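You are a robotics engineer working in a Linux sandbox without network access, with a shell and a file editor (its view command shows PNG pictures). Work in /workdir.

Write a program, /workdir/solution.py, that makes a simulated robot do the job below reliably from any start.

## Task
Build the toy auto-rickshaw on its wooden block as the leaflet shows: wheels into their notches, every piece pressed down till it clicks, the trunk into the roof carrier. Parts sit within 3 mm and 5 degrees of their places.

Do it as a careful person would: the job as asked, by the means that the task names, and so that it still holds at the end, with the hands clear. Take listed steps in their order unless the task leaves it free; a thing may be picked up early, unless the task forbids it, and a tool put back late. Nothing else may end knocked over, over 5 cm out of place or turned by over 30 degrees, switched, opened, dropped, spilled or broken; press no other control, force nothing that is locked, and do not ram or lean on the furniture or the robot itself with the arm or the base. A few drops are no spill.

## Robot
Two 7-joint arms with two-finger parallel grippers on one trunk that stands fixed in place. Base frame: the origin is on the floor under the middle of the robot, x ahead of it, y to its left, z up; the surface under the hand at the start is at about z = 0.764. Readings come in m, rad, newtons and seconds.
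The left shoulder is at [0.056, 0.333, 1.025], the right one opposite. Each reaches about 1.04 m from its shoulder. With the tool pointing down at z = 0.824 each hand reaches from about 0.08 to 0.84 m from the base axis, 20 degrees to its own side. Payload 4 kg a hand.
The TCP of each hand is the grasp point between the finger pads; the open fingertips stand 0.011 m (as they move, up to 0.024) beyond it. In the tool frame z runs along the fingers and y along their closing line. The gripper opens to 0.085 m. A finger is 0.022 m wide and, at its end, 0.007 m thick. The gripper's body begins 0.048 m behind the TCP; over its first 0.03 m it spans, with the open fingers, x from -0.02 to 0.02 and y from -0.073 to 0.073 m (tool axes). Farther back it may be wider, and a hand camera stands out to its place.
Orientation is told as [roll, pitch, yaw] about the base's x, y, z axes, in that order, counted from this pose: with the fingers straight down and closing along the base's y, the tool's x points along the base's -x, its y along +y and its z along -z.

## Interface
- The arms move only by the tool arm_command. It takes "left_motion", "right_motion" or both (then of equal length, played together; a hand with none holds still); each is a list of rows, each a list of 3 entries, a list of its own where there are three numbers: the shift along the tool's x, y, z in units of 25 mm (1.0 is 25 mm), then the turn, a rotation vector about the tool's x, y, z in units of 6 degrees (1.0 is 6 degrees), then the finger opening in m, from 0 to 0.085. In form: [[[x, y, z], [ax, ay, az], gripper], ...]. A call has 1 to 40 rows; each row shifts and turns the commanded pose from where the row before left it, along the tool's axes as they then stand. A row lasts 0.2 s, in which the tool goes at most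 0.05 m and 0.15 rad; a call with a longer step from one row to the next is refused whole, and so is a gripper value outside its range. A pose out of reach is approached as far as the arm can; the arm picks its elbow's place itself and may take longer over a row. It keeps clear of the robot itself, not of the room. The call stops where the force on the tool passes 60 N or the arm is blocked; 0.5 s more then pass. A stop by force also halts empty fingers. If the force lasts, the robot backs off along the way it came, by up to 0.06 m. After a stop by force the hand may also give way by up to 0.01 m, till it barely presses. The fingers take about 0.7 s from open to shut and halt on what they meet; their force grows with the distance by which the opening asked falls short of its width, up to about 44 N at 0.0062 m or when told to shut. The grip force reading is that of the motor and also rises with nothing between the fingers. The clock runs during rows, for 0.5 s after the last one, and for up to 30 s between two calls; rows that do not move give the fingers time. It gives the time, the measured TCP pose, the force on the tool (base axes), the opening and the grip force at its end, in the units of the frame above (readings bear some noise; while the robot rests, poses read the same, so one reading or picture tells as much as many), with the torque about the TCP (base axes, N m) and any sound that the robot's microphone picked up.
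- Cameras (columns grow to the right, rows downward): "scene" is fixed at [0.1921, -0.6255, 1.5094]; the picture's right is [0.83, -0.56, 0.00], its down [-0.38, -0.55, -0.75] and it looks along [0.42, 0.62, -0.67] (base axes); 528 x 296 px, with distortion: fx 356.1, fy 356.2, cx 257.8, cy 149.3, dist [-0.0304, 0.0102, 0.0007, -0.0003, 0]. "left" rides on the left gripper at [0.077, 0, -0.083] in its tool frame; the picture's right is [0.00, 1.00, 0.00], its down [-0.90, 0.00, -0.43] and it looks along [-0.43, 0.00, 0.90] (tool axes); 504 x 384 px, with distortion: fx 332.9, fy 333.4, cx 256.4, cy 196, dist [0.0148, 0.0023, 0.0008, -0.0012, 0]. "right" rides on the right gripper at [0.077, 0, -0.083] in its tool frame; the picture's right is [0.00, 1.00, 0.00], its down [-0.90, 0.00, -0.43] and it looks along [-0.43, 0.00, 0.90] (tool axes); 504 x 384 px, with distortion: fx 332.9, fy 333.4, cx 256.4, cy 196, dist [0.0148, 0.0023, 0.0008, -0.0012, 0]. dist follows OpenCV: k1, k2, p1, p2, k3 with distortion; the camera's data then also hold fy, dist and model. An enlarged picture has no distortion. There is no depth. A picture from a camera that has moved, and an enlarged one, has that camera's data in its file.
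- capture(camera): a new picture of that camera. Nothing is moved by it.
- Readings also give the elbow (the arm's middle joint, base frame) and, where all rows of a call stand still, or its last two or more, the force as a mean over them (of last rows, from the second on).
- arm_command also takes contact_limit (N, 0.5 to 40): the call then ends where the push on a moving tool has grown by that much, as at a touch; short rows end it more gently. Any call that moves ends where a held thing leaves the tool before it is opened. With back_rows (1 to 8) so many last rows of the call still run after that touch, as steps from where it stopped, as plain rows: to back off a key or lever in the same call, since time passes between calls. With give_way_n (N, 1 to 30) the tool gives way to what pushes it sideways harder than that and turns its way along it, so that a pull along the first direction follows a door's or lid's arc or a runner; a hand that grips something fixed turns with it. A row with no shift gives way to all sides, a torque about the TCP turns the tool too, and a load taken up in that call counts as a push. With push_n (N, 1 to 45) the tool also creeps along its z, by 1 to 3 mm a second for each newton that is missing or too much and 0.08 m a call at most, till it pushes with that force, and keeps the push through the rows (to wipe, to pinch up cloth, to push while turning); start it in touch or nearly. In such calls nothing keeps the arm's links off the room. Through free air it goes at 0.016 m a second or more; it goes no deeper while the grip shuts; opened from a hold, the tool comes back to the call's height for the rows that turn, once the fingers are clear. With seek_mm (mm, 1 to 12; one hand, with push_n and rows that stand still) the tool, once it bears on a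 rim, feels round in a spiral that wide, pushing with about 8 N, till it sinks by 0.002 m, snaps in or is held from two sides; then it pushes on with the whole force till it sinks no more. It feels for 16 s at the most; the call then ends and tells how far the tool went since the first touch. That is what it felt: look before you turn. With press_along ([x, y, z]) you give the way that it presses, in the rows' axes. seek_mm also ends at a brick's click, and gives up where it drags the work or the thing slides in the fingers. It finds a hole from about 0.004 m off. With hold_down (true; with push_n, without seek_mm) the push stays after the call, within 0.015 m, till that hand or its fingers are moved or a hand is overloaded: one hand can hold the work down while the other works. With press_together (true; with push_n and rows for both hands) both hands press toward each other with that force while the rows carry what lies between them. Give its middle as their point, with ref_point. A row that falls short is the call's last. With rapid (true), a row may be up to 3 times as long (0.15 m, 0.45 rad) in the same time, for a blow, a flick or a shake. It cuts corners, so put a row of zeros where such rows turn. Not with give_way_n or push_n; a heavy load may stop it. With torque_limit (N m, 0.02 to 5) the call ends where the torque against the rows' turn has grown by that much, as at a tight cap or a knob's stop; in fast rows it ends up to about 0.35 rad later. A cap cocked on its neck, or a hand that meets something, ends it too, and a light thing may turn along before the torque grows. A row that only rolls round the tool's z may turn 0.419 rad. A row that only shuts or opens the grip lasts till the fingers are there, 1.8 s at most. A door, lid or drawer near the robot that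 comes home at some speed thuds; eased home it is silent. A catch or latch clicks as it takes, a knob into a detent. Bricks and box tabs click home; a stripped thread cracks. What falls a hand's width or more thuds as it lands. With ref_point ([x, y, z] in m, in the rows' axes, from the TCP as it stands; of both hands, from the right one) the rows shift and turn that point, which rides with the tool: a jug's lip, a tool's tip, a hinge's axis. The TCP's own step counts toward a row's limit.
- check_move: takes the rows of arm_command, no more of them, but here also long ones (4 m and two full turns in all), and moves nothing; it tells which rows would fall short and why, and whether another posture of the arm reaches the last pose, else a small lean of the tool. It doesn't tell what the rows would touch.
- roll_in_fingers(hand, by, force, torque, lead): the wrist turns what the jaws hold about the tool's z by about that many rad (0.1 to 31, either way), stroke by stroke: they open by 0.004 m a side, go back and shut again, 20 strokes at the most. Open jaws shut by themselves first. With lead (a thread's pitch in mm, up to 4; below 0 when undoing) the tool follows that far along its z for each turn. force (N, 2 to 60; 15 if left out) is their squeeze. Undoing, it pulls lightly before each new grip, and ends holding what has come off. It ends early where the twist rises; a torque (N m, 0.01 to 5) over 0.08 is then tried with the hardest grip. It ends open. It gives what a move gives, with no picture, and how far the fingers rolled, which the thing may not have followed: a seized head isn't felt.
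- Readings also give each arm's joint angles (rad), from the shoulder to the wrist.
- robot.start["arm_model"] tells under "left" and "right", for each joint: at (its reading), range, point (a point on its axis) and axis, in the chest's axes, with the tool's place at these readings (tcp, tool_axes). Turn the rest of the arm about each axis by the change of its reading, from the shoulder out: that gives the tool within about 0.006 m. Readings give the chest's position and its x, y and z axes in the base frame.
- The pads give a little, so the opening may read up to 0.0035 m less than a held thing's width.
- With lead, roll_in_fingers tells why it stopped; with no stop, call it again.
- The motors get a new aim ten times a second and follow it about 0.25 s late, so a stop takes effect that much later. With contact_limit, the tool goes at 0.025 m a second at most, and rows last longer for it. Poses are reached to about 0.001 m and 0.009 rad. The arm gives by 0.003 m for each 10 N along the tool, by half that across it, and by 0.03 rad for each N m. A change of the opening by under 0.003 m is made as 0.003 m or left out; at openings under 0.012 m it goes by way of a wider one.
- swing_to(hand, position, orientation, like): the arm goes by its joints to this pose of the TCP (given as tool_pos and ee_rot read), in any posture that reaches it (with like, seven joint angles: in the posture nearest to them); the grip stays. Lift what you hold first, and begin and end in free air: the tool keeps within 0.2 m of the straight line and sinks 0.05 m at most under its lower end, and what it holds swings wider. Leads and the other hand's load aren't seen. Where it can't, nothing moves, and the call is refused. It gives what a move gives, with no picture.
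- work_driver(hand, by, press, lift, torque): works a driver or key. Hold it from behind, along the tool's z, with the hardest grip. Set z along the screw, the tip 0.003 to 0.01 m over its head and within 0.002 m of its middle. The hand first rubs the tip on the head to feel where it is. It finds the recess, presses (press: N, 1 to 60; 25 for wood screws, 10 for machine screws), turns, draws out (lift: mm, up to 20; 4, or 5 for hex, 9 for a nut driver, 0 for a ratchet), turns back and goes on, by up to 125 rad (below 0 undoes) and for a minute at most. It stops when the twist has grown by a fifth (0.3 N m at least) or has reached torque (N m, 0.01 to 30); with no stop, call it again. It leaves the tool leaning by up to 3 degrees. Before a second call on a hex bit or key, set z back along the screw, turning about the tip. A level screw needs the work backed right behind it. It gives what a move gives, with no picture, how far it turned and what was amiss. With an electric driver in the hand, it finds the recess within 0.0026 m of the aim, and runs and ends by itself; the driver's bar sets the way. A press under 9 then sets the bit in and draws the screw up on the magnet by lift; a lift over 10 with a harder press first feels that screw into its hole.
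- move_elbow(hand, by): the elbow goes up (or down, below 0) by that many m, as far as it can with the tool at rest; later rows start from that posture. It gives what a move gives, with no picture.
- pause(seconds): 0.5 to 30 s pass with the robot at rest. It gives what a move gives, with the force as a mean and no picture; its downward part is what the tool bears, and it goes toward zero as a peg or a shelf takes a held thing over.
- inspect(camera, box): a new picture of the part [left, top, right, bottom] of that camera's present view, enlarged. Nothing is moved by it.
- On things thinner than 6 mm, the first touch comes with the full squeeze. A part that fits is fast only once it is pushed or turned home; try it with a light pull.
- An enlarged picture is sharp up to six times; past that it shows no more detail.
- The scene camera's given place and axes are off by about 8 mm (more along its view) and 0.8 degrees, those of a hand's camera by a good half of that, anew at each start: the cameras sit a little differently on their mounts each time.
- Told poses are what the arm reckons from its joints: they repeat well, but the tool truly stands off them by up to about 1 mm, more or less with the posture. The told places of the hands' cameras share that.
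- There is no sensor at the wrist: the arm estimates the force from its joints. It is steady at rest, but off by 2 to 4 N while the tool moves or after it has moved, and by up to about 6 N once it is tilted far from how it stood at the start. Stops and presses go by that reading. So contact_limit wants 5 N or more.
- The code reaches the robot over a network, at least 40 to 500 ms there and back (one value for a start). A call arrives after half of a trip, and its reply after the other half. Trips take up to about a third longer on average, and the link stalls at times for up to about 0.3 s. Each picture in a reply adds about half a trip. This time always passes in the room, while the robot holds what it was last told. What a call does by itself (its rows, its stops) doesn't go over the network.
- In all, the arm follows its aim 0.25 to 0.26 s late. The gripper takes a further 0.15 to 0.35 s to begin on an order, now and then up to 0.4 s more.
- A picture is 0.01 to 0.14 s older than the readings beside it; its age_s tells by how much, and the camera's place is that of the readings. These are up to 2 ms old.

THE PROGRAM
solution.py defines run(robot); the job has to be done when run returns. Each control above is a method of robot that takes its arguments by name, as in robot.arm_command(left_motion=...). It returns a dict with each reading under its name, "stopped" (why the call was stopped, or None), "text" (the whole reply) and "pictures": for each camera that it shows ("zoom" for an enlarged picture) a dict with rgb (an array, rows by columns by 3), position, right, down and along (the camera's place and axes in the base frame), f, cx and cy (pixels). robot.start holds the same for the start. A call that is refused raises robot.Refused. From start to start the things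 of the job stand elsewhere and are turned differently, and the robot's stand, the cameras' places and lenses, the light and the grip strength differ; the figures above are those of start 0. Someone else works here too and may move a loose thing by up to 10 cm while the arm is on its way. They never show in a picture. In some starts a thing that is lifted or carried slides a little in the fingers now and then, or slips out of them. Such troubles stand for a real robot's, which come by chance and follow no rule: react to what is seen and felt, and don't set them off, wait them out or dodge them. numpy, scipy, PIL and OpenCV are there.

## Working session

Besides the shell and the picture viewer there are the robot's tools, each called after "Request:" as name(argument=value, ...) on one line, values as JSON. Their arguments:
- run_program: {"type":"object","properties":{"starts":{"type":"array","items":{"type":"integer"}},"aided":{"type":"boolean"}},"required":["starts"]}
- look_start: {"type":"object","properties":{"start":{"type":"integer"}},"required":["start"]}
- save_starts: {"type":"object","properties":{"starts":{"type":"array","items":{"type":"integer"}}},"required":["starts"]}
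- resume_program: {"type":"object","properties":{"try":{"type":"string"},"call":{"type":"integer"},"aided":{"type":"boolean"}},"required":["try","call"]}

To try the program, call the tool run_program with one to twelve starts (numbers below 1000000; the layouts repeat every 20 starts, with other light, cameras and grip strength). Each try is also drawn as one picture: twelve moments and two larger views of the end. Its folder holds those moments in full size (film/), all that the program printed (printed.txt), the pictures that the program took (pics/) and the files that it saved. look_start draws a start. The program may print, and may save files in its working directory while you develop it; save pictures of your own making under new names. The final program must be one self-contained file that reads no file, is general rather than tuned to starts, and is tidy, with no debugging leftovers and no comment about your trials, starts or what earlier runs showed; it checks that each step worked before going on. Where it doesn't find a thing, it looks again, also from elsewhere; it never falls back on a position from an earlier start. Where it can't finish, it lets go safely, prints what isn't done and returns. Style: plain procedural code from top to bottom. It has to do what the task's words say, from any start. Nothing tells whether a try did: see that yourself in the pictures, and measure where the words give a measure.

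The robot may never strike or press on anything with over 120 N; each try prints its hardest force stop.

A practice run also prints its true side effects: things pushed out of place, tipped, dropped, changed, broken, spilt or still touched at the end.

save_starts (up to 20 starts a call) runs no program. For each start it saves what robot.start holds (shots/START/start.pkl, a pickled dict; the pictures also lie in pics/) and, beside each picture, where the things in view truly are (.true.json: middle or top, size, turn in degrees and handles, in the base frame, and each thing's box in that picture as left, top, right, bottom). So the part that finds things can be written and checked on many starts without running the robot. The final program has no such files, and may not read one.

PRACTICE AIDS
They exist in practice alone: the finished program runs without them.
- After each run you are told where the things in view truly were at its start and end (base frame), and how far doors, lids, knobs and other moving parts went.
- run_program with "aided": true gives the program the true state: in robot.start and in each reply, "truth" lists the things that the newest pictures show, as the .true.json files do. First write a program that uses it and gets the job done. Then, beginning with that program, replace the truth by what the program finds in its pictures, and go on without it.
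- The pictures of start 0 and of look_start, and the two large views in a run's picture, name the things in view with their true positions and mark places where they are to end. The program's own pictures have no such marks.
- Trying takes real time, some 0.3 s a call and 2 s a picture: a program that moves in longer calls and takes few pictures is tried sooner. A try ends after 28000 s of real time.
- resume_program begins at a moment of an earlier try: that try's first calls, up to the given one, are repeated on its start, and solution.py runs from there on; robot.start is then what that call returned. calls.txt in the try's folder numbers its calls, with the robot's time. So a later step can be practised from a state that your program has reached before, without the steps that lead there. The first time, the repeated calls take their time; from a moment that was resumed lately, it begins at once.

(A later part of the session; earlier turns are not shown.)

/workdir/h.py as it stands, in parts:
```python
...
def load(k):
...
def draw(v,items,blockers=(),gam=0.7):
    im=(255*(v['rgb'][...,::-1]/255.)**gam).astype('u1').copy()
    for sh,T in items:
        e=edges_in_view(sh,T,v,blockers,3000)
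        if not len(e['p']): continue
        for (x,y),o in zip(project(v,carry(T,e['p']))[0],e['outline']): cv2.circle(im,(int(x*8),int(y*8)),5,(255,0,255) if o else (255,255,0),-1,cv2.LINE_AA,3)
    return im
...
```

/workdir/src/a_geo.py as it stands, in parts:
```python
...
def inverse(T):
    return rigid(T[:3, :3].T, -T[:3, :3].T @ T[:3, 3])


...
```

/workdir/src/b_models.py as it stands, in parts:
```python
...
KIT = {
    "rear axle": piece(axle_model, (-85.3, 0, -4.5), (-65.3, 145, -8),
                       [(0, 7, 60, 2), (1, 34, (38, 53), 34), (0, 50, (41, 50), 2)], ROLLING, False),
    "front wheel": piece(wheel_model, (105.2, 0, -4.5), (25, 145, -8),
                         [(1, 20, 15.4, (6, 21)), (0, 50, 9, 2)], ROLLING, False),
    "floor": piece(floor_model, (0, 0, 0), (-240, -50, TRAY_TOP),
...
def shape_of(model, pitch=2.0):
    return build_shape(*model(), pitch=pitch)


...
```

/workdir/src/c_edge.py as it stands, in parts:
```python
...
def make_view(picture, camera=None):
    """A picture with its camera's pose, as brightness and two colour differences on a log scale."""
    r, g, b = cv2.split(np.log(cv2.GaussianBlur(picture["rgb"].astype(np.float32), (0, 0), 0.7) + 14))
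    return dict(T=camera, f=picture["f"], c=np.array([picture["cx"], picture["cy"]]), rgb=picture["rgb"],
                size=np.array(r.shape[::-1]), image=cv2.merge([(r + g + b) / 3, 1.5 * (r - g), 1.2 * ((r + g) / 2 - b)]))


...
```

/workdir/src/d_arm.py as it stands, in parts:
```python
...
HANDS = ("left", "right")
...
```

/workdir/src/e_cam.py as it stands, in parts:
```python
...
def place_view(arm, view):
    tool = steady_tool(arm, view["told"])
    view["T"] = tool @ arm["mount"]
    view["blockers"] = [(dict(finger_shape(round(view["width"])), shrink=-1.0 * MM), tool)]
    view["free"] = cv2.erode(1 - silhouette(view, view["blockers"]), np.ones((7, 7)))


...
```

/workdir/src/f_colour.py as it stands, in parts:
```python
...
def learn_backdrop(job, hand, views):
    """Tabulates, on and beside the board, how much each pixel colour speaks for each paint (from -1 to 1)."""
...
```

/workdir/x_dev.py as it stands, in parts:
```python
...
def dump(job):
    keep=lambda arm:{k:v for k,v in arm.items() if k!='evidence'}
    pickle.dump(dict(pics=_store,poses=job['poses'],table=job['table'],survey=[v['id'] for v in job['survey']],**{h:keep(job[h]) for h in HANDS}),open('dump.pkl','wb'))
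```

```bash
cd /workdir && for s in 40 41 42 43 44 45 46 48 49 50 51 54; do echo "== $s"; grep -v "frame_pictures\|leaflet_picture\| survey\|find_frame\|close_pictures\|solve_mounts\|find_leaflet\|get_bearings" runs/015_start$s/log.txt | cut -c1-190; done | head -230
```

```text
== 40
  78  calibrate  [v1 v2 v3 v4 v5 v11 v12 v13] [v7 v8 v9 v10 v17 v18 v19 v20] -> True (2s)
  78 {frame:<0.1 -0.1 0.0|0.0 0.0 0.4> leaflet:<-2.5 272.4 -40.8|60.0 -0.0 4.8>} [front wheel mudguard driver seat passenger seat cowl roof carrier]
  78  fit_anywise  front wheel [0.621, -0.067, 0.789] [v7 v8 v18] 4 -> [0.525 <69.0 85.8 -6.3|-0.1 6.1 84.5>] 
  78  fit_anywise  front wheel [0.765, -0.235, 0.789] [v8 v9 v6] 4 -> [0.186 <240.0 247.5 -25.2|51.4 -1.3 85.5>] 
  78  fit_anywise  front wheel [0.677, -0.507, 0.789] [v10 v9] 4 -> [0.343 <502.3 153.3 -26.0|-23.7 11.2 90.6>] 
  78  fit_anywise  front wheel [0.765, -0.283, 0.789] [v8 v9 v6] 4 -> [0.203 <263.9 211.7 -2.2|-2.4 0.6 175.1>] 
 101   fit_anywise  front wheel [0.626, -0.064, 0.798] [v21 v22 v23] 10 -> [0.768 <68.7 83.8 -7.4|-0.1 -9.0 85.7>] 
 101  study  front wheel [0.626, -0.064, 0.798] -> True (2s)
 101 locate  front wheel [v7 v8 v9 v10 v17 v18 v19 v20] -> True (4s)
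 101  fit_anywise  mudguard [0.777, -0.259, 0.789] [v8 v9 v6] 4 -> [0.264 <291.0 236.3 -17.6|80.1 25.6 171.1>] 
 101  fit_anywise  mudguard [0.413, 0.121, 0.789] [v17 v7] 4 -> [0.674 <-109.0 -111.2 -26.3|-0.9 21.1 -115.9>] 
 123   fit_anywise  mudguard [0.401, 0.128, 0.781] [v24 v25 v26] 10 -> [0.771 <-109.1 -110.2 -25.6|0.5 20.8 -115.7>] (2s)
 123  study  mudguard [0.401, 0.128, 0.781] -> True (2s)
 123 locate  mudguard [v7 v8 v9 v10 v17 v18 v19 v20] -> True (5s)
 123  fit_anywise  driver seat [0.761, 0.433, 0.789] [v19 v18] 4 -> [0.631 <-428.3 220.9 -29.1|-13.0 -23.4 51.8>] 
 141   fit_anywise  driver seat [0.76, 0.436, 0.783] [v27 v28 v29] 10 -> [0.844 <-430.3 227.6 -25.6|-88.7 -74.8 138.5>] 
 141  study  driver seat [0.76, 0.436, 0.783] -> True (2s)
 141 locate  driver seat [v7 v8 v9 v10 v17 v18 v19 v20] -> True (3s)
 141  fit_anywise  passenger seat [0.597, 0.445, 0.789] [v19 v20] 4 -> [0.721 <-474.9 57.8 -18.5|-16.8 -77.8 -169.3>] 
 159   fit_anywise  passenger seat [0.596, 0.456, 0.789] [v30 v31 v32] 10 -> [0.764 <-475.8 58.3 -18.9|-1.9 -79.7 177.7>] (2s)
 159  study  passenger seat [0.596, 0.456, 0.789] -> True (3s)
 159 locate  passenger seat [v7 v8 v9 v10 v17 v18 v19 v20] -> True (5s)
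 159  fit_anywise  cowl [0.773, -0.263, 0.789] [v8 v9 v6] 4 -> [0.597 <270.0 269.8 -33.3|1.5 -89.8 84.1>] 
 182   fit_anywise  cowl [0.789, -0.264, 0.772] [v33 v34 v35] 10 -> [0.769 <269.8 269.8 -33.1|22.3 -89.0 63.7>] (3s)
 182  study  cowl [0.789, -0.264, 0.772] -> True (3s)
 182 locate  cowl [v7 v8 v9 v10 v17 v18 v19 v20] -> True (5s)
 182  fit_anywise  roof carrier [0.733, -0.111, 0.789] [v8 v9 v16] 4 -> [0.763 <115.1 191.2 -22.1|-6.2 -1.0 66.3>] 
 198   fit_anywise  roof carrier [0.731, -0.11, 0.785] [v36 v37 v38] 10 -> [0.881 <113.7 191.9 -25.3|-0.7 0.9 66.1>] (2s)
 198  study  roof carrier [0.731, -0.11, 0.785] -> True (2s)
 198 locate  roof carrier [v7 v8 v9 v10 v17 v18 v19 v20] -> True (4s)
== 41
  71  calibrate  [v1 v2 v3 v4 v5 v11 v12 v13] [v7 v8 v9 v10 v16 v17 v18 v19] -> True (3s)
  71 {frame:<0.2 0.3 0.0|0.0 0.0 0.0> leaflet:<39.8 260.1 -41.0|60.0 0.0 7.5>} [rear axle front wheel mudguard driver seat trunk]
  71  fit_anywise  rear axle [0.755, -0.591, 0.79] [v9] 4 -> [0.274 <496.3 175.4 16.4|75.6 -14.2 88.4>] 
  71  fit_anywise  rear axle [0.527, -0.171, 0.79] [v7] 4 -> [0.292 <69.2 -57.9 -5.4|3.5 8.6 -0.5>] 
  71  fit_anywise  rear axle [0.587, -0.507, 0.79] [v10 v9 v7] 4 -> [0.21 <354.6 39.3 13.8|-11.3 4.4 173.0>] 
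  71  fit_anywise  rear axle [0.711, -0.363, 0.79] [v9 v7 v8] 4 -> [0.198 <299.6 94.6 13.2|-19.4 -13.2 83.8>] 
  96   fit_anywise  rear axle [0.532, -0.164, 0.8] [v20 v21 v22] 10 -> [0.338 <42.8 -66.4 -8.7|-0.0 6.5 42.9>] 
  96  study  rear axle [0.532, -0.164, 0.8] -> False (2s)
 112   fit_anywise  rear axle [0.765, -0.592, 0.822] [v23 v24 v25] 10 -> [0.154 <490.2 169.3 7.3|55.0 17.0 73.2>] (2s)
 112  study  rear axle [0.765, -0.592, 0.822] -> False (2s)
 112 locate  rear axle [v7 v8 v9 v10 v16 v17 v18 v19] -> False (7s)
 112  fit_anywise  front wheel [0.491, -0.171, 0.79] [v7] 4 -> [0.588 <73.8 -101.2 -9.3|-2.3 -4.1 42.0>] 
 134   fit_anywise  front wheel [0.489, -0.169, 0.796] [v26 v27 v28] 10 -> [0.74 <73.5 -99.3 -8.4|0.0 8.7 42.2>] 
 134  study  front wheel [0.489, -0.169, 0.796] -> True 
 134 locate  front wheel [v7 v8 v9 v10 v16 v17 v18 v19] -> True (3s)
 134  fit_anywise  mudguard [0.715, 0.049, 0.79] [v17 v18 v16] 4 -> [0.821 <-122.0 126.7 -23.4|-0.6 -1.0 -166.4>] 
 151   fit_anywise  mudguard [0.71, 0.053, 0.796] [v29 v30 v31] 10 -> [0.846 <-122.3 126.8 -25.8|-0.7 -1.8 -166.2>] (3s)
 151  study  mudguard [0.71, 0.053, 0.796] -> True (3s)
 151 locate  mudguard [v7 v8 v9 v10 v16 v17 v18 v19] -> True (5s)
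 151  fit_anywise  driver seat [0.575, 0.337, 0.79] [v18 v19] 4 -> [0.762 <-443.8 -3.8 -24.9|-84.4 -78.3 -172.5>] 
 168   fit_anywise  driver seat [0.579, 0.347, 0.781] [v32 v33 v34] 10 -> [0.708 <-444.0 -4.6 -24.9|-77.3 -76.2 -179.8>] 
 168  study  driver seat [0.579, 0.347, 0.781] -> True 
 168 locate  driver seat [v7 v8 v9 v10 v16 v17 v18 v19] -> True (3s)
 168  fit_anywise  trunk [0.571, -0.511, 0.79] [v7 v9 v10] 4 -> [0.758 <416.7 -16.3 -30.0|14.8 -10.2 127.5>] 
 188   fit_anywise  trunk [0.573, -0.516, 0.788] [v35 v36 v37] 10 -> [0.908 <417.7 -16.1 -30.9|14.3 -11.6 127.8>] (2s)
 188  study  trunk [0.573, -0.516, 0.788] -> True (2s)
 188 locate  trunk [v7 v8 v9 v10 v16 v17 v18 v19] -> True (4s)
== 42
  77  calibrate  [v1 v2 v3 v4 v5 v11 v12 v13] [v7 v8 v9 v10 v17 v18 v19 v20] -> True (2s)
  77 {frame:<0.3 0.4 -0.0|0.0 0.0 -0.0>} [front wheel mudguard roof carrier]
  77  fit_anywise  front wheel [0.699, 0.183, 0.789] [v18 v19 v17] 4 -> [0.604 <-128.6 108.1 -7.5|0.9 5.7 68.0>] 
  98   fit_anywise  front wheel [0.698, 0.184, 0.798] [v21 v22 v23] 10 -> [0.725 <-128.5 108.3 -7.6|-0.0 2.2 67.5>] 
  98  study  front wheel [0.698, 0.184, 0.798] -> True 
  98 locate  front wheel [v7 v8 v9 v10 v17 v18 v19 v20] -> True (3s)
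  98  fit_anywise  mudguard [0.443, 0.019, 0.789] [v7 v17] 4 -> [0.572 <12.9 -143.6 -21.5|86.0 5.3 5.2>] 
 116   fit_anywise  mudguard [0.435, 0.014, 0.782] [v24 v25 v26] 10 -> [0.73 <12.7 -143.0 -23.2|90.4 -0.3 6.8>] (2s)
 116  study  mudguard [0.435, 0.014, 0.782] -> True (3s)
 116 locate  mudguard [v7 v8 v9 v10 v17 v18 v19 v20] -> True (4s)
 116  fit_anywise  roof carrier [0.763, -0.061, 0.789] [v8 v9 v16] 4 -> [0.889 <116.9 173.0 -25.0|-0.8 2.3 77.0>] 
 140   fit_anywise  roof carrier [0.763, -0.062, 0.783] [v27 v28 v29] 10 -> [0.912 <117.2 173.6 -25.3|-0.6 1.8 76.8>] (2s)
 140  study  roof carrier [0.763, -0.062, 0.783] -> True (3s)
 140 locate  roof carrier [v7 v8 v9 v10 v17 v18 v19 v20] -> True (5s)
== 43
  70  calibrate  [v1 v2 v3 v4 v5 v11 v12 v13] [v7 v8 v9 v10 v17 v18 v19 v20] -> True (3s)
  70 {frame:<0.6 0.2 0.0|0.0 0.0 -0.0>} [front wheel mudguard headlamp driver seat cowl roof carrier trunk]
  70  fit_anywise  front wheel [0.395, -0.095, 0.789] [v7 v17] 4 -> [0.607 <4.9 -90.2 -7.5|0.2 -4.4 83.2>] 
  92   fit_anywise  front wheel [0.399, -0.099, 0.797] [v21 v22 v23] 10 -> [0.762 <4.6 -91.0 -8.1|0.0 11.0 83.7>] 
  92  study  front wheel [0.399, -0.099, 0.797] -> True 
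  92 locate  front wheel [v7 v8 v9 v10 v17 v18 v19 v20] -> True (3s)
  92  fit_anywise  mudguard [0.595, 0.057, 0.789] [v18 v17 v6] 4 -> [0.665 <-125.4 89.2 -23.9|3.5 -0.1 148.0>] 
 110   fit_anywise  mudguard [0.595, 0.054, 0.795] [v24 v25 v26] 10 -> [0.811 <-124.7 90.3 -24.8|0.8 -1.8 147.4>] (3s)
 110  study  mudguard [0.595, 0.054, 0.795] -> True (3s)
 110 locate  mudguard [v7 v8 v9 v10 v17 v18 v19 v20] -> True (4s)
 110  fit_anywise  headlamp [0.567, -0.187, 0.789] [v7 v8 v16] 4 -> [0.513 <96.7 81.9 -23.7|79.8 -31.0 -21.7>] 
 110  fit_anywise  headlamp [0.611, -0.607, 0.789] [v10 v9] 4 -> [0.338 <519.0 115.1 -38.7|32.2 -32.0 -128.6>] 
 110  fit_anywise  headlamp [0.479, -0.503, 0.789] [v7 v9 v10] 4 -> [0.25 <420.1 -7.7 -14.0|-100.7 -63.5 79.9>] 
 110  fit_anywise  headlamp [0.487, -0.555, 0.789] [v10 v9] 4 -> [0.214 <458.9 -16.7 -26.3|-44.2 -25.6 -7.9>] 
 133   fit_anywise  headlamp [0.564, -0.188, 0.783] [v27 v28 v29] 10 -> [0.521 <97.0 81.9 -23.2|82.1 -37.1 -19.1>] (2s)
 133  study  headlamp [0.564, -0.188, 0.783] -> True (2s)
 133 locate  headlamp [v7 v8 v9 v10 v17 v18 v19 v20] -> True (6s)
 133  fit_anywise  driver seat [0.715, 0.265, 0.789] [v19 v16] 4 -> [0.737 <-365.9 229.0 -37.2|2.4 21.1 84.4>] 
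 153   fit_anywise  driver seat [0.723, 0.27, 0.775] [v30 v31 v32] 10 -> [0.843 <-364.2 242.0 -28.6|149.4 -89.2 -65.9>] 
 153  study  driver seat [0.723, 0.27, 0.775] -> True (2s)
 153 locate  driver seat [v7 v8 v9 v10 v17 v18 v19 v20] -> True (3s)
 153  fit_anywise  cowl [0.731, -0.391, 0.789] [v9 v6] 4 -> [0.621 <301.3 231.2 -33.8|105.7 86.2 -151.7>] 
 174   fit_anywise  cowl [0.741, -0.392, 0.77] [v33 v34 v35] 10 -> [0.806 <300.0 231.0 -32.6|174.6 88.8 -83.5>] (3s)
 174  study  cowl [0.741, -0.392, 0.77] -> True (3s)
 174 locate  cowl [v7 v8 v9 v10 v17 v18 v19 v20] -> True (5s)
 174  fit_anywise  roof carrier [0.675, -0.243, 0.789] [v7 v8 v16] 4 -> [0.733 <146.8 187.1 -28.5|-3.4 -7.6 86.4>] 
 189   fit_anywise  roof carrier [0.676, -0.242, 0.779] [v36 v37 v38] 10 -> [0.858 <145.9 186.3 -25.0|-2.3 2.6 86.2>] (2s)
 189  study  roof carrier [0.676, -0.242, 0.779] -> True (2s)
 189 locate  roof carrier [v7 v8 v9 v10 v17 v18 v19 v20] -> True (4s)
 189  fit_anywise  trunk [0.499, -0.519, 0.789] [v10 v9] 4 -> [0.712 <425.5 8.2 -32.6|-2.6 -17.2 169.1>] 
 204   fit_anywise  trunk [0.496, -0.524, 0.785] [v39 v40 v41] 10 -> [0.874 <426.2 8.1 -32.4|0.1 -18.6 167.5>] (2s)
 204  study  trunk [0.496, -0.524, 0.785] -> True (2s)
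 204 locate  trunk [v7 v8 v9 v10 v17 v18 v19 v20] -> True (4s)
== 44
  71  calibrate  [v1 v2 v3 v4 v5 v11 v12 v13] [v7 v8 v9 v10 v16 v17 v18 v19] -> True (3s)
  71 {frame:<1.1 0.2 0.0|0.0 0.0 -0.1>} [front wheel mudguard passenger seat roof carrier]
  71  fit_anywise  front wheel [0.621, -0.164, 0.789] [v8 v17 v15] 4 -> [0.618 <19.1 84.2 -7.1|0.2 7.7 66.5>] 
  93   fit_anywise  front wheel [0.624, -0.163, 0.798] [v20 v21 v22] 10 -> [0.744 <20.0 84.4 -8.0|-0.1 10.3 66.6>] 
  93  study  front wheel [0.624, -0.163, 0.798] -> True 
  93 locate  front wheel [v7 v8 v9 v10 v16 v17 v18 v19] -> True (3s)
  93  fit_anywise  mudguard [0.713, -0.004, 0.789] [v17 v18 v16] 4 -> [0.799 <-117.4 172.1 -24.8|0.5 -0.5 -171.2>] 
 110   fit_anywise  mudguard [0.709, 0.0, 0.794] [v23 v24 v25] 10 -> [0.91 <-117.6 172.2 -25.7|-0.1 -1.6 -171.1>] (3s)
 110  study  mudguard [0.709, 0.0, 0.794] -> True (3s)
 110 locate  mudguard [v7 v8 v9 v10 v16 v17 v18 v19] -> True (4s)
 110  fit_anywise  passenger seat [0.557, 0.308, 0.789] [v18 v19] 4 -> [0.753 <-441.3 19.5 -29.7|-1.3 42.0 169.6>] 
 129   fit_anywise  passenger seat [0.563, 0.312, 0.795] [v26 v27 v28] 10 -> [0.847 <-442.0 17.9 -28.9|0.5 41.0 171.4>] (2s)
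 129  study  passenger seat [0.563, 0.312, 0.795] -> True (2s)
 129 locate  passenger seat [v7 v8 v9 v10 v16 v17 v18 v19] -> True (3s)
 129  fit_anywise  roof carrier [0.713, -0.244, 0.789] [v8 v6 v15] 4 -> [0.805 <99.6 169.8 -24.0|0.7 2.0 109.9>] 
 148   fit_anywise  roof carrier [0.71, -0.244, 0.784] [v29 v30 v31] 10 -> [0.864 <100.6 170.4 -24.9|0.2 2.0 110.0>] (2s)
 148  study  roof carrier [0.71, -0.244, 0.784] -> True (3s)
 148 locate  roof carrier [v7 v8 v9 v10 v16 v17 v18 v19] -> True (4s)
== 45
  69  calibrate  [v1 v2 v3 v4 v5 v11 v12 v13] [v7 v8 v9 v10 v17 v18 v19 v20] -> True (3s)
  69 {frame:<0.1 0.2 0.0|0.0 0.0 -0.0> leaflet:<0.1 277.3 -40.8|60.0 0.1 3.0>} [front wheel passenger seat cowl roof carrier]
  69  fit_anywise  front wheel [0.587, 0.007, 0.789] [v8 v18 v16] 4 -> [0.579 <44.1 97.1 -7.3|0.5 -4.6 133.9>] 
  87   fit_anywise  front wheel [0.587, 0.011, 0.798] [v21 v22 v23] 10 -> [0.684 <45.5 97.6 -7.2|0.1 8.7 134.1>] 
  87  study  front wheel [0.587, 0.011, 0.798] -> True 
  87 locate  front wheel [v7 v8 v9 v10 v17 v18 v19 v20] -> True (3s)
  87  fit_anywise  passenger seat [0.715, 0.447, 0.789] [v19] 4 -> [0.634 <-400.0 212.3 -17.1|178.5 -81.9 89.2>] 
  99   fit_anywise  passenger seat [0.726, 0.454, 0.783] [v24 v25 v26] 10 -> [0.764 <-399.0 212.7 -9.6|176.7 -81.5 91.2>] (2s)
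  99  study  passenger seat [0.726, 0.454, 0.783] -> True (2s)
  99 locate  passenger seat [v7 v8 v9 v10 v17 v18 v19 v20] -> True (3s)
  99  fit_anywise  cowl [0.731, -0.245, 0.789] [v9 v6] 4 -> [0.637 <311.3 228.9 -36.9|-1.4 -79.5 -70.8>] 
 118   fit_anywise  cowl [0.738, -0.25, 0.773] [v27 v28 v29] 10 -> [0.711 <311.5 227.8 -32.6|-11.7 -89.3 -60.5>] (3s)
 118  study  cowl [0.738, -0.25, 0.773] -> True (3s)
 118 locate  cowl [v7 v8 v9 v10 v17 v18 v19 v20] -> True (4s)
 118  fit_anywise  roof carrier [0.683, -0.029, 0.789] [v8 v6 v16] 4 -> [0.815 <84.2 192.5 -23.9|5.6 1.9 27.6>] 
 133   fit_anywise  roof carrier [0.682, -0.03, 0.785] [v30 v31 v32] 10 -> [0.697 <84.1 191.7 -24.2|1.1 1.3 27.5>] (3s)
 133  study  roof carrier [0.682, -0.03, 0.785] -> True (3s)
 133 locate  roof carrier [v7 v8 v9 v10 v17 v18 v19 v20] -> True (4s)
== 46
  91  calibrate  [v1 v2 v3 v4 v5 v11 v12 v13] [v7 v8 v9 v10 v17 v18 v19 v20] -> True (3s)
  91 {frame:<1.7 0.0 0.0|0.0 0.0 -0.4>} [front wheel mudguard driver seat cowl canopy roof carrier trunk]
  91  fit_anywise  front wheel [0.629, -0.113, 0.789] [v8 v18 v16] 4 -> [0.588 <17.8 89.6 -8.6|0.2 -11.1 134.0>] 
 114   fit_anywise  front wheel [0.629, -0.111, 0.796] [v21 v22 v23] 10 -> [0.764 <20.8 90.5 -7.6|0.4 -10.5 133.8>] 
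 114  study  front wheel [0.629, -0.111, 0.796] -> True (2s)
 114 locate  front wheel [v7 v8 v9 v10 v17 v18 v19 v20] -> True (3s)
 114  fit_anywise  mudguard [0.677, 0.055, 0.789] [v18 v6 v16] 4 -> [0.827 <-140.8 160.1 -19.7|-17.1 5.9 -106.0>] 
 135   fit_anywise  mudguard [0.671, 0.052, 0.795] [v24 v25 v26] 10 -> [0.887 <-139.5 158.7 -22.6|-17.3 5.6 -105.4>] (2s)
 135  study  mudguard [0.671, 0.052, 0.795] -> True (3s)
 135 locate  mudguard [v7 v8 v9 v10 v17 v18 v19 v20] -> True (5s)
 135  fit_anywise  driver seat [0.653, 0.343, 0.789] [v19 v20] 4 -> [0.713 <-444.8 119.7 -28.1|-50.8 -78.3 170.6>] 
 155   fit_anywise  driver seat [0.653, 0.348, 0.778] [v27 v28 v29] 10 -> [0.749 <-443.8 118.4 -24.9|-64.3 -76.7 -177.1>] 
 155  study  driver seat [0.653, 0.348, 0.778] -> True (2s)
 155 locate  driver seat [v7 v8 v9 v10 v17 v18 v19 v20] -> True (3s)
 155  fit_anywise  cowl [0.753, -0.425, 0.789] [v9 v6 v8] 4 -> [0.496 <337.6 251.7 -35.5|-0.8 -79.9 89.2>] 
 155  fit_anywise  cowl [0.845, -0.153, 0.789] [v16 v6] 4 -> [0.417 <42.3 295.9 -5.7|-66.8 32.8 -107.1>] 
 155  fit_anywise  cowl [0.537, -0.389, 0.789] [v10 v7 v8] 4 -> [0.207 <300.5 31.3 -15.7|-96.0 83.1 160.3>] 
 155  fit_anywise  cowl [0.681, 0.055, 0.789] [v16 v6 v18] 4 -> [0.543 <-158.3 139.3 -10.3|11.5 48.1 -7.2>] 
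 175   fit_anywise  cowl [0.673, 0.051, 0.808] [v30 v31 v32] 10 -> [0.424 <-163.6 140.2 -12.8|27.1 57.6 6.5>] (3s)
 175  study  cowl [0.673, 0.051, 0.808] -> True (3s)
 175 locate  cowl [v7 v8 v9 v10 v17 v18 v19 v20] -> True (8s)
 175  fit_anywise  canopy [0.497, -0.381, 0.789] [v10 v7] 4 -> [0.679 <270.4 -134.6 -23.6|0.4 0.4 74.9>] 
 198   fit_anywise  canopy [0.482, -0.384, 0.793] [v33 v34 v35] 10 -> [0.679 <271.0 -134.5 -25.7|0.5 -0.5 74.9>] (3s)
 198  study  canopy [0.482, -0.384, 0.793] -> True (4s)
 198 locate  canopy [v7 v8 v9 v10 v17 v18 v19 v20] -> True (6s)
 198  fit_anywise  roof carrier [0.621, -0.237, 0.789] [v7 v8 v16] 4 -> [0.672 <141.9 81.2 -25.3|2.1 1.4 -1.0>] 
 217   fit_anywise  roof carrier [0.62, -0.235, 0.783] [v36 v37 v38] 10 -> [0.887 <142.5 81.6 -24.1|0.3 -0.4 178.8>] 
 217  study  roof carrier [0.62, -0.235, 0.783] -> True (2s)
 217 locate  roof carrier [v7 v8 v9 v10 v17 v18 v19 v20] -> True (3s)
 217  fit_anywise  trunk [0.565, -0.513, 0.789] [v10 v9] 4 -> [0.634 <422.5 29.7 -35.3|18.3 -5.6 87.9>] 
 235   fit_anywise  trunk [0.567, -0.519, 0.782] [v39 v40 v41] 10 -> [0.871 <424.1 29.4 -35.0|17.7 -0.1 89.7>] (2s)
 235  study  trunk [0.567, -0.519, 0.782] -> True (2s)
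 235 locate  trunk [v7 v8 v9 v10 v17 v18 v19 v20] -> True (3s)
== 48
  80  calibrate  [v1 v2 v3 v4 v5 v11 v12 v13] [v7 v8 v9 v10 v17 v18 v19 v20] -> True (3s)
  80 {frame:<-0.3 0.2 0.0|0.0 0.0 0.3> leaflet:<65.4 280.4 -40.7|60.1 0.1 3.9>} [rear axle front wheel mudguard headlamp driver seat trunk]
  80  fit_anywise  rear axle [0.752, -0.037, 0.789] [v8 v6 v16] 4 -> [0.309 <67.7 213.8 9.9|47.1 -18.7 134.0>] 
  80  fit_anywise  rear axle [0.764, -0.001, 0.789] [v8 v6 v16] 4 -> [0.375 <76.0 221.4 17.6|73.3 -23.1 113.7>] 
  80  fit_anywise  rear axle [0.74, 0.135, 0.789] [v18 v6 v16] 4 -> [0.538 <-79.1 210.2 -10.5|0.3 11.0 89.7>] 
  80  fit_anywise  rear axle [0.74, 0.175, 0.789] [v18 v6 v16] 4 -> [0.541 <-79.1 210.0 -10.2|0.4 -6.1 89.7>] 
 102   fit_anywise  rear axle [0.749, 0.135, 0.794] [v21 v22 v23] 10 -> [0.659 <-79.6 209.4 -7.0|-0.3 8.2 89.3>] (2s)
 102  study  rear axle [0.749, 0.135, 0.794] -> True (2s)
 102 locate  rear axle [v7 v8 v9 v10 v17 v18 v19 v20] -> True (6s)
 102  fit_anywise  front wheel [0.776, -0.029, 0.789] [v8 v6 v16] 4 -> [0.621 <81.8 241.4 -21.4|65.9 -6.4 138.6>] 
 122   fit_anywise  front wheel [0.781, -0.026, 0.783] [v24 v25 v26] 10 -> [0.751 <81.9 241.9 -24.5|69.6 -17.6 111.7>] 
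 122  study  front wheel [0.781, -0.026, 0.783] -> True 
 122 locate  front wheel [v7 v8 v9 v10 v17 v18 v19 v20] -> True (3s)
 122  fit_anywise  mudguard [0.66, 0.187, 0.789] [v18 v6 v16] 4 -> [0.739 <-112.0 143.6 -26.0|-15.6 5.4 -139.8>] 
 142   fit_anywise  mudguard [0.661, 0.187, 0.789] [v27 v28 v29] 10 -> [0.816 <-112.2 144.3 -21.8|-14.0 6.4 -139.5>] (2s)
 142  study  mudguard [0.661, 0.187, 0.789] -> True (2s)
 142 locate  mudguard [v7 v8 v9 v10 v17 v18 v19 v20] -> True (5s)
 142  fit_anywise  headlamp [0.5, 0.487, 0.789] [v19 v20] 4 -> [0.456 <-432.9 -50.9 -36.5|-64.7 -1.2 57.5>] 
 142  fit_anywise  headlamp [0.608, -0.213, 0.789] [v7 v8 v6] 4 -> [0.307 <257.4 62.2 -14.5|-17.2 0.3 -168.2>] 
 142  fit_anywise  headlamp [0.608, -0.241, 0.789] [v7 v9 v10] 4 -> [0.27 <302.2 64.3 -12.2|9.2 22.4 -78.2>] 
 142  fit_anywise  headlamp [0.568, -0.209, 0.789] [v8 v9 v10] 4 -> [0.245 <257.4 27.9 -16.1|-9.0 56.7 61.3>] 
 163   fit_anywise  headlamp [0.492, 0.494, 0.772] [v30 v31 v32] 10 -> [0.596 <-435.2 -48.0 -32.8|-76.2 -1.9 59.8>] 
 163  study  headlamp [0.492, 0.494, 0.772] -> True (2s)
 163 locate  headlamp [v7 v8 v9 v10 v17 v18 v19 v20] -> True (7s)
 163  fit_anywise  driver seat [0.76, 0.455, 0.789] [v19 v18 v16] 4 -> [0.661 <-410.7 218.5 -40.5|10.2 34.7 88.5>] 
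 182   fit_anywise  driver seat [0.762, 0.465, 0.771] [v33 v34 v35] 10 -> [0.793 <-408.4 218.6 -24.9|-176.1 81.1 -97.4>] 
 182  study  driver seat [0.762, 0.465, 0.771] -> True 
 182 locate  driver seat [v7 v8 v9 v10 v17 v18 v19 v20] -> True (3s)
 182  fit_anywise  trunk [0.588, -0.225, 0.789] [v8 v9 v10] 4 -> [0.613 <278.2 50.4 -20.9|-2.6 7.4 0.7>] 
 201   fit_anywise  trunk [0.59, -0.225, 0.797] [v36 v37 v38] 10 -> [0.849 <279.9 49.5 -24.0|0.1 0.2 -177.1>] (2s)
 201  study  trunk [0.59, -0.225, 0.797] -> True (2s)
 201 locate  trunk [v7 v8 v9 v10 v17 v18 v19 v20] -> True (4s)
== 49
  85  calibrate  [v1 v2 v3 v4 v5 v11 v12 v13] [v7 v8 v9 v10 v17 v18 v19 v20] -> True (3s)
  85 {frame:<0.1 0.6 0.0|0.0 0.0 0.4> leaflet:<-1.0 296.2 -41.2|60.0 -0.1 -2.1>} [front wheel mudguard headlamp driver seat windscreen left door roof carrier trunk]
  85  fit_anywise  front wheel [0.636, -0.122, 0.788] [v8 v18 v16] 4 -> [0.482 <29.6 98.0 -5.2|-1.4 5.9 76.2>] 
  85  fit_anywise  front wheel [0.604, 0.078, 0.788] [v18 v19 v17] 4 -> [0.216 <-172.1 56.3 -9.2|-63.9 0.5 87.4>] 
  85  fit_anywise  front wheel [0.652, -0.33, 0.788] [v7 v8 v9] 4 -> [0.305 <235.0 135.5 -19.8|-19.6 -4.1 92.3>] 
  85  fit_anywise  front wheel [0.688, -0.334, 0.788] [v7 v8 v9] 4 -> [0.342 <230.5 136.3 -4.8|-14.6 6.2 85.7>] 
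 109   fit_anywise  front wheel [0.637, -0.123, 0.799] [v21 v22 v23] 10 -> [0.77 <25.5 97.9 -8.3|-0.9 -0.9 77.9>] (2s)
 109  study  front wheel [0.637, -0.123, 0.799] -> True (2s)
 109 locate  front wheel [v7 v8 v9 v10 v17 v18 v19 v20] -> True (5s)
 109  fit_anywise  mudguard [0.736, 0.074, 0.788] [v19 v18 v16] 4 -> [0.51 <-150.2 203.9 -28.3|-0.6 -2.5 -155.1>] 
 109  fit_anywise  mudguard [0.72, 0.258, 0.788] [v19 v16] 4 -> [0.279 <-310.4 173.1 -0.3|-90.8 -0.7 151.6>] 
 132   fit_anywise  mudguard [0.729, 0.083, 0.791] [v24 v25 v26] 10 -> [0.925 <-149.4 205.8 -24.2|0.4 0.2 -155.2>] (2s)
 132  study  mudguard [0.729, 0.083, 0.791] -> True (3s)
 132 locate  mudguard [v7 v8 v9 v10 v17 v18 v19 v20] -> True (6s)
 132  fit_anywise  headlamp [0.604, 0.086, 0.788] [v18 v19 v17] 4 -> [0.466 <-179.2 67.6 -20.3|-5.3 -1.6 -0.7>] 
 132  fit_anywise  headlamp [0.52, 0.002, 0.788] [v17 v20] 4 -> [0.261 <-96.5 -27.0 -11.7|-132.0 -14.6 83.4>] 
```

```bash
cd /workdir && for s in 49 50 51 54; do echo "== $s"; grep "frame:\|   fit_anywise\|locate.*False\|Error\|solve_mounts" runs/015_start$s/log.txt | cut -c1-170 | sed 's/\[v[^]]*\]//; s/fit_anywise//; s/solve_mounts.*->/SM/'; done; grep -h "find_leaflet" runs/015_start4[2346]/log.txt; grep -A20 "^rear axle" tab.txt | sed -n '3p;10p;13p'
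```

```text
== 49
  85   solve_mounts  [[right <43.4 -26.0 169.6|-179.9 -16.1 149.5> arr(60, 3) arr(60, 3)] [right <100.9 -31.5 140.7|-144.5 -9.9 87.9> arr(60, 3) arr(60, 3)] [right <23.0 
  85   solve_mounts  [[right <43.4 -26.0 169.6|-179.9 -16.1 149.5> arr(60, 3) arr(60, 3)] [right <100.9 -31.5 140.7|-144.5 -9.9 87.9> arr(60, 3) arr(60, 3)] [right <23.0 
  85   solve_mounts  [[right <43.4 -26.0 169.6|-179.9 -16.1 149.5> arr(60, 3) arr(60, 3)] [right <100.9 -31.5 140.7|-144.5 -9.9 87.9> arr(60, 3) arr(60, 3)] [right <23.0 
  85   solve_mounts  [[right <43.4 -26.0 169.6|-179.9 -16.1 149.5> arr(60, 3) arr(60, 3)] [right <100.9 -31.5 140.7|-144.5 -9.9 87.9> arr(60, 3) arr(60, 3)] [right <23.0 
  85 {frame:<0.1 0.6 0.0|0.0 0.0 0.4> leaflet:<-1.0 296.2 -41.2|60.0 -0.1 -2.1>} [front wheel mudguard headlamp driver seat windscreen left door roof carrier trunk]
 109     front wheel [0.637, -0.123, 0.799]  10 -> [0.77 <25.5 97.9 -8.3|-0.9 -0.9 77.9>] (2s)
 132     mudguard [0.729, 0.083, 0.791]  10 -> [0.925 <-149.4 205.8 -24.2|0.4 0.2 -155.2>] (2s)
 154     headlamp [0.605, 0.085, 0.793]  10 -> [0.72 <-183.9 68.5 -24.3|0.5 -0.2 0.2>] 
 174     driver seat [0.764, 0.23, 0.769]  10 -> [0.887 <-321.6 242.1 -29.6|0.3 -67.8 81.9>] 
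 200     windscreen [0.379, -0.204, 0.807]  10 -> [0.128 <84.3 -145.0 7.1|131.5 -29.5 90.6>] (2s)
 217     windscreen [0.713, -0.588, 0.804]  10 -> [0.287 <503.3 161.7 -30.1|-3.4 20.5 6.2>] 
 231     windscreen [0.668, -0.318, 0.802]  10 -> [0.789 <231.5 122.6 -24.9|0.4 -0.0 -179.5>] (2s)
 252     left door [0.708, 0.258, 0.807]  10 -> [0.697 <-350.7 176.2 -26.8|0.7 1.1 179.9>] 
 270     roof carrier [0.733, -0.205, 0.79]  10 -> [0.874 <110.7 192.8 -25.9|-0.5 0.3 95.6>] (2s)
 290     trunk [0.531, -0.52, 0.781]  10 -> [0.856 <422.1 -13.8 -35.2|17.1 -0.2 90.7>] (2s)
== 50
  75   solve_mounts  [[right <45.5 -26.8 169.8|-179.9 -15.7 150.0> arr(60, 3) arr(60, 3)] [right <102.2 -31.8 140.6|-144.6 -9.7 88.2> arr(60, 3) arr(60, 3)] [right <23.9 
  75   solve_mounts  [[right <45.5 -26.8 169.8|-179.9 -15.7 150.0> arr(60, 3) arr(60, 3)] [right <102.2 -31.8 140.6|-144.6 -9.7 88.2> arr(60, 3) arr(60, 3)] [right <23.9 
  75   solve_mounts  [[right <45.5 -26.8 169.8|-179.9 -15.7 150.0> arr(60, 3) arr(60, 3)] [right <102.2 -31.8 140.6|-144.6 -9.7 88.2> arr(60, 3) arr(60, 3)] [right <23.9 
  75   solve_mounts  [[right <45.5 -26.8 169.8|-179.9 -15.7 150.0> arr(60, 3) arr(60, 3)] [right <102.2 -31.8 140.6|-144.6 -9.7 88.2> arr(60, 3) arr(60, 3)] [right <23.9 
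  75 {frame:<0.6 -0.0 -0.0|0.0 0.0 0.5> leaflet:<-62.8 278.8 -40.8|59.9 -0.0 -2.7>} [front wheel mudguard cowl roof carrier]
  95     front wheel [0.734, -0.133, 0.798]  10 -> [0.649 <38.7 194.9 -6.9|0.5 -2.1 87.9>] 
 113     mudguard [0.666, 0.07, 0.79]  10 -> [0.883 <-143.4 146.2 -24.1|0.3 0.4 -139.7>] (2s)
 138     cowl [0.784, -0.389, 0.776]  10 -> [0.691 <299.0 263.3 -32.2|13.4 -87.7 74.0>] (3s)
 153     roof carrier [0.63, -0.183, 0.786]  10 -> [0.788 <88.4 90.4 -25.2|0.7 -2.4 27.3>] (2s)
== 51
  81   solve_mounts  [[right <44.3 -26.1 169.7|179.8 -16.0 149.2> arr(60, 3) arr(60, 3)] [right <106.3 -21.4 140.0|-144.4 -11.6 95.7> arr(60, 3) arr(60, 3)] [right <37.9 
  81   solve_mounts  [[right <44.3 -26.1 169.7|179.8 -16.0 149.2> arr(60, 3) arr(60, 3)] [right <106.3 -21.4 140.0|-144.4 -11.6 95.7> arr(60, 3) arr(60, 3)] [right <37.9 
  81   solve_mounts  [[right <44.3 -26.1 169.7|179.8 -16.0 149.2> arr(60, 3) arr(60, 3)] [right <106.3 -21.4 140.0|-144.4 -11.6 95.7> arr(60, 3) arr(60, 3)] [right <37.9 
  81   solve_mounts  [[right <44.3 -26.1 169.7|179.8 -16.0 149.2> arr(60, 3) arr(60, 3)] [right <106.3 -21.4 140.0|-144.4 -11.6 95.7> arr(60, 3) arr(60, 3)] [right <37.9 
  81 {frame:<1.3 -0.0 0.0|0.0 0.0 -0.1> leaflet:<17.8 240.1 -41.2|60.0 0.0 3.6>} [rear axle front wheel mudguard driver seat passenger seat cowl roof carrier trunk]
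 102     rear axle [0.717, 0.092, 0.794]  10 -> [0.688 <-136.6 175.4 -11.3|-4.6 13.2 6.1>] 
 121     front wheel [0.627, -0.053, 0.798]  10 -> [0.737 <10.4 85.6 -8.5|0.0 -3.2 43.9>] (2s)
 141     mudguard [0.414, -0.057, 0.786]  10 -> [0.885 <-2.1 -147.9 -32.4|0.9 -0.2 52.3>] (3s)
 163     driver seat [0.608, 0.33, 0.791]  10 -> [0.825 <-373.2 63.0 -24.9|1.7 -1.0 89.8>] 
 182     passenger seat [0.77, 0.395, 0.786]  10 -> [0.655 <-448.4 249.1 -18.4|0.9 -79.4 111.8>] (2s)
 205     cowl [0.776, -0.342, 0.775]  10 -> [0.796 <296.9 256.2 -33.7|0.5 -78.1 90.9>] (2s)
 221     roof carrier [0.731, -0.149, 0.784]  10 -> [0.864 <105.5 191.2 -25.1|0.3 -0.4 167.2>] (2s)
 237     trunk [0.586, -0.327, 0.795]  10 -> [0.857 <284.0 45.9 -24.5|-0.5 -0.1 167.2>] (2s)
== 54
  82   solve_mounts  [[right <51.6 -8.3 168.8|179.9 -15.9 169.7> arr(60, 3) arr(60, 3)] [right <118.8 -13.0 130.1|-143.5 -23.5 113.0> arr(60, 3) arr(60, 3)] [right <53.0 
  82   solve_mounts  [[right <51.6 -8.3 168.8|179.9 -15.9 169.7> arr(60, 3) arr(60, 3)] [right <118.8 -13.0 130.1|-143.5 -23.5 113.0> arr(60, 3) arr(60, 3)] [right <53.0 
  82   solve_mounts  [[right <51.6 -8.3 168.8|179.9 -15.9 169.7> arr(60, 3) arr(60, 3)] [right <118.8 -13.0 130.1|-143.5 -23.5 113.0> arr(60, 3) arr(60, 3)] [right <53.0 
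  82   solve_mounts  [[right <51.6 -8.3 168.8|179.9 -15.9 169.7> arr(60, 3) arr(60, 3)] [right <118.8 -13.0 130.1|-143.5 -23.5 113.0> arr(60, 3) arr(60, 3)] [right <53.0 
  82 {frame:<0.9 0.1 -0.0|0.0 0.0 -0.4>} [front wheel driver seat roof carrier]
 110     front wheel [0.484, -0.046, 0.798]  10 -> [0.807 <52.8 -104.4 -8.0|0.0 9.2 93.4>] (2s)
 128     driver seat [0.656, 0.445, 0.781]  10 -> [0.731 <-437.5 73.9 -23.8|-91.2 -74.1 178.6>] 
 149     roof carrier [0.776, -0.107, 0.781]  10 -> [0.818 <113.2 187.0 -25.1|-0.9 1.5 54.3>] (2s)
  77  find_leaflet  [v6 v16] -> None (2s)
  70  find_leaflet  [v6 v16] -> None (2s)
  71  find_leaflet  [v6 v15] -> None (3s)
  91  find_leaflet  [v6 v16] -> None (2s)
   1 [0.848, -0.079, 0.789] [0.05, 0.106, 0.05] -2.0 124 [0.754, 0.823] 
   8 [0.749, 0.135, 0.797] [0.05, 0.106, 0.05] 179.0 7 [0.769, 0.825] 
   11 [0.716, 0.092, 0.793] [0.05, 0.106, 0.05] -84.0 12 [0.759, 0.827] 
```

```bash
cd /workdir && cat >> h.py <<'EOF'

def load_dump(run,start):
    D=pickle.load(open(f'/workdir/runs/{run}_start{start}/dump.pkl','rb'))
    job=dict(table=D['table'],poses=dict(D['poses']),fitted=[],survey=[],clicks=0,shapes={n:shape_of(e['model']) for n,e in KIT.items()})
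    job['shapes'].update(frame=shape_of(frame_model),board=shape_of(board_model,4.0),leaflet=shape_of(leaflet_model,6.0))
    for h in HANDS: job[h]=D[h]
    class Lazy(dict):
        def __missing__(s,i):
            p=D['pics'][i]
            v=dict(make_view(dict(rgb=cv2.imdecode(p['jpg'],1),f=p['f'],cx=p['c'][0],cy=p['c'][1])),hand=p['hand'],told=p['told'],width=min(85,p['width']),id=i,poses=p['poses'],holds=p['holds'],grip=p['grip'])
            place_view(job[p['hand']],v); s[i]=v; return v
    V=Lazy(); job['survey']=[V[i] for i in D['survey']]; job['npics']=len(D['pics'])
    keep=job['poses']; job['poses']={n:keep['board']@e['pocket'] for n,e in KIT.items()}|{n:keep[n] for n in('board','frame')}
    for h in HANDS: learn_backdrop(job,h,[v for v in job['survey'][:-2] if v['hand']==h])
    job['poses']=keep
    return job,V
def fmt(job,a):
    D=inverse(job['poses']['board'])@a
    return '<%.1f %.1f %.1f|%.1f %.1f %.1f>'%(*D[:3,3]*1000,*Rotation.from_matrix(D[:3,:3]).as_euler('xyz',degrees=True))
EOF
cat show.py | head -20; cat > t13.py <<'EOF'
from h import *
ims=[]
for s in (41,42,43,46):
    job,V=load_dump('015',s)
    for v in job['survey'][-2:]: ims.append(draw(v,[(job['shapes']['leaflet'],job['poses']['leaflet'])] if 'leaflet' in job['poses'] else []))
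    if s==41: extra=[draw(V[i],[]) for i in (8,9)]
ims+=extra
cv2.imwrite('pics/m.png',np.vstack([np.hstack([cv2.resize(i,(400,304),interpolation=cv2.INTER_AREA) for i in (ims+[ims[0]*0]*2)[k:k+4]]) for k in (0,4,8)]))
EOF
OMP_NUM_THREADS=1 python t13.py
```

```text
import pickle,cv2,numpy as np,sys
def upright(p):
    im=p['rgb'][::-1,::-1,::-1]; return (255*(im/255.)**0.65).astype('u1')
def grid(ims,n=3):
    ims=[cv2.resize(i,(504,384)) if i.shape[:2]!=(384,504) else i for i in ims]
    while len(ims)%n: ims.append(np.zeros_like(ims[0]))
    return np.vstack([np.hstack(ims[i:i+n]) for i in range(0,len(ims),n)])
if __name__=='__main__':
    P=pickle.load(open(sys.argv[1]+'/pics.pkl','rb')); ims=[]
    for a in sys.argv[2:]:
        n,_,idx=a.partition(':'); ks=[k for k in P if k.startswith(n+'_')]
        if idx: ks=[ks[int(i)] for i in idx if int(i)<len(ks)]
        for k in ks:
            im=np.ascontiguousarray(upright(P[k])); cv2.putText(im,k,(4,14),0,0.45,(0,255,255),1); ims.append(im)
    cv2.imwrite('pics/m.png',grid(ims))
```

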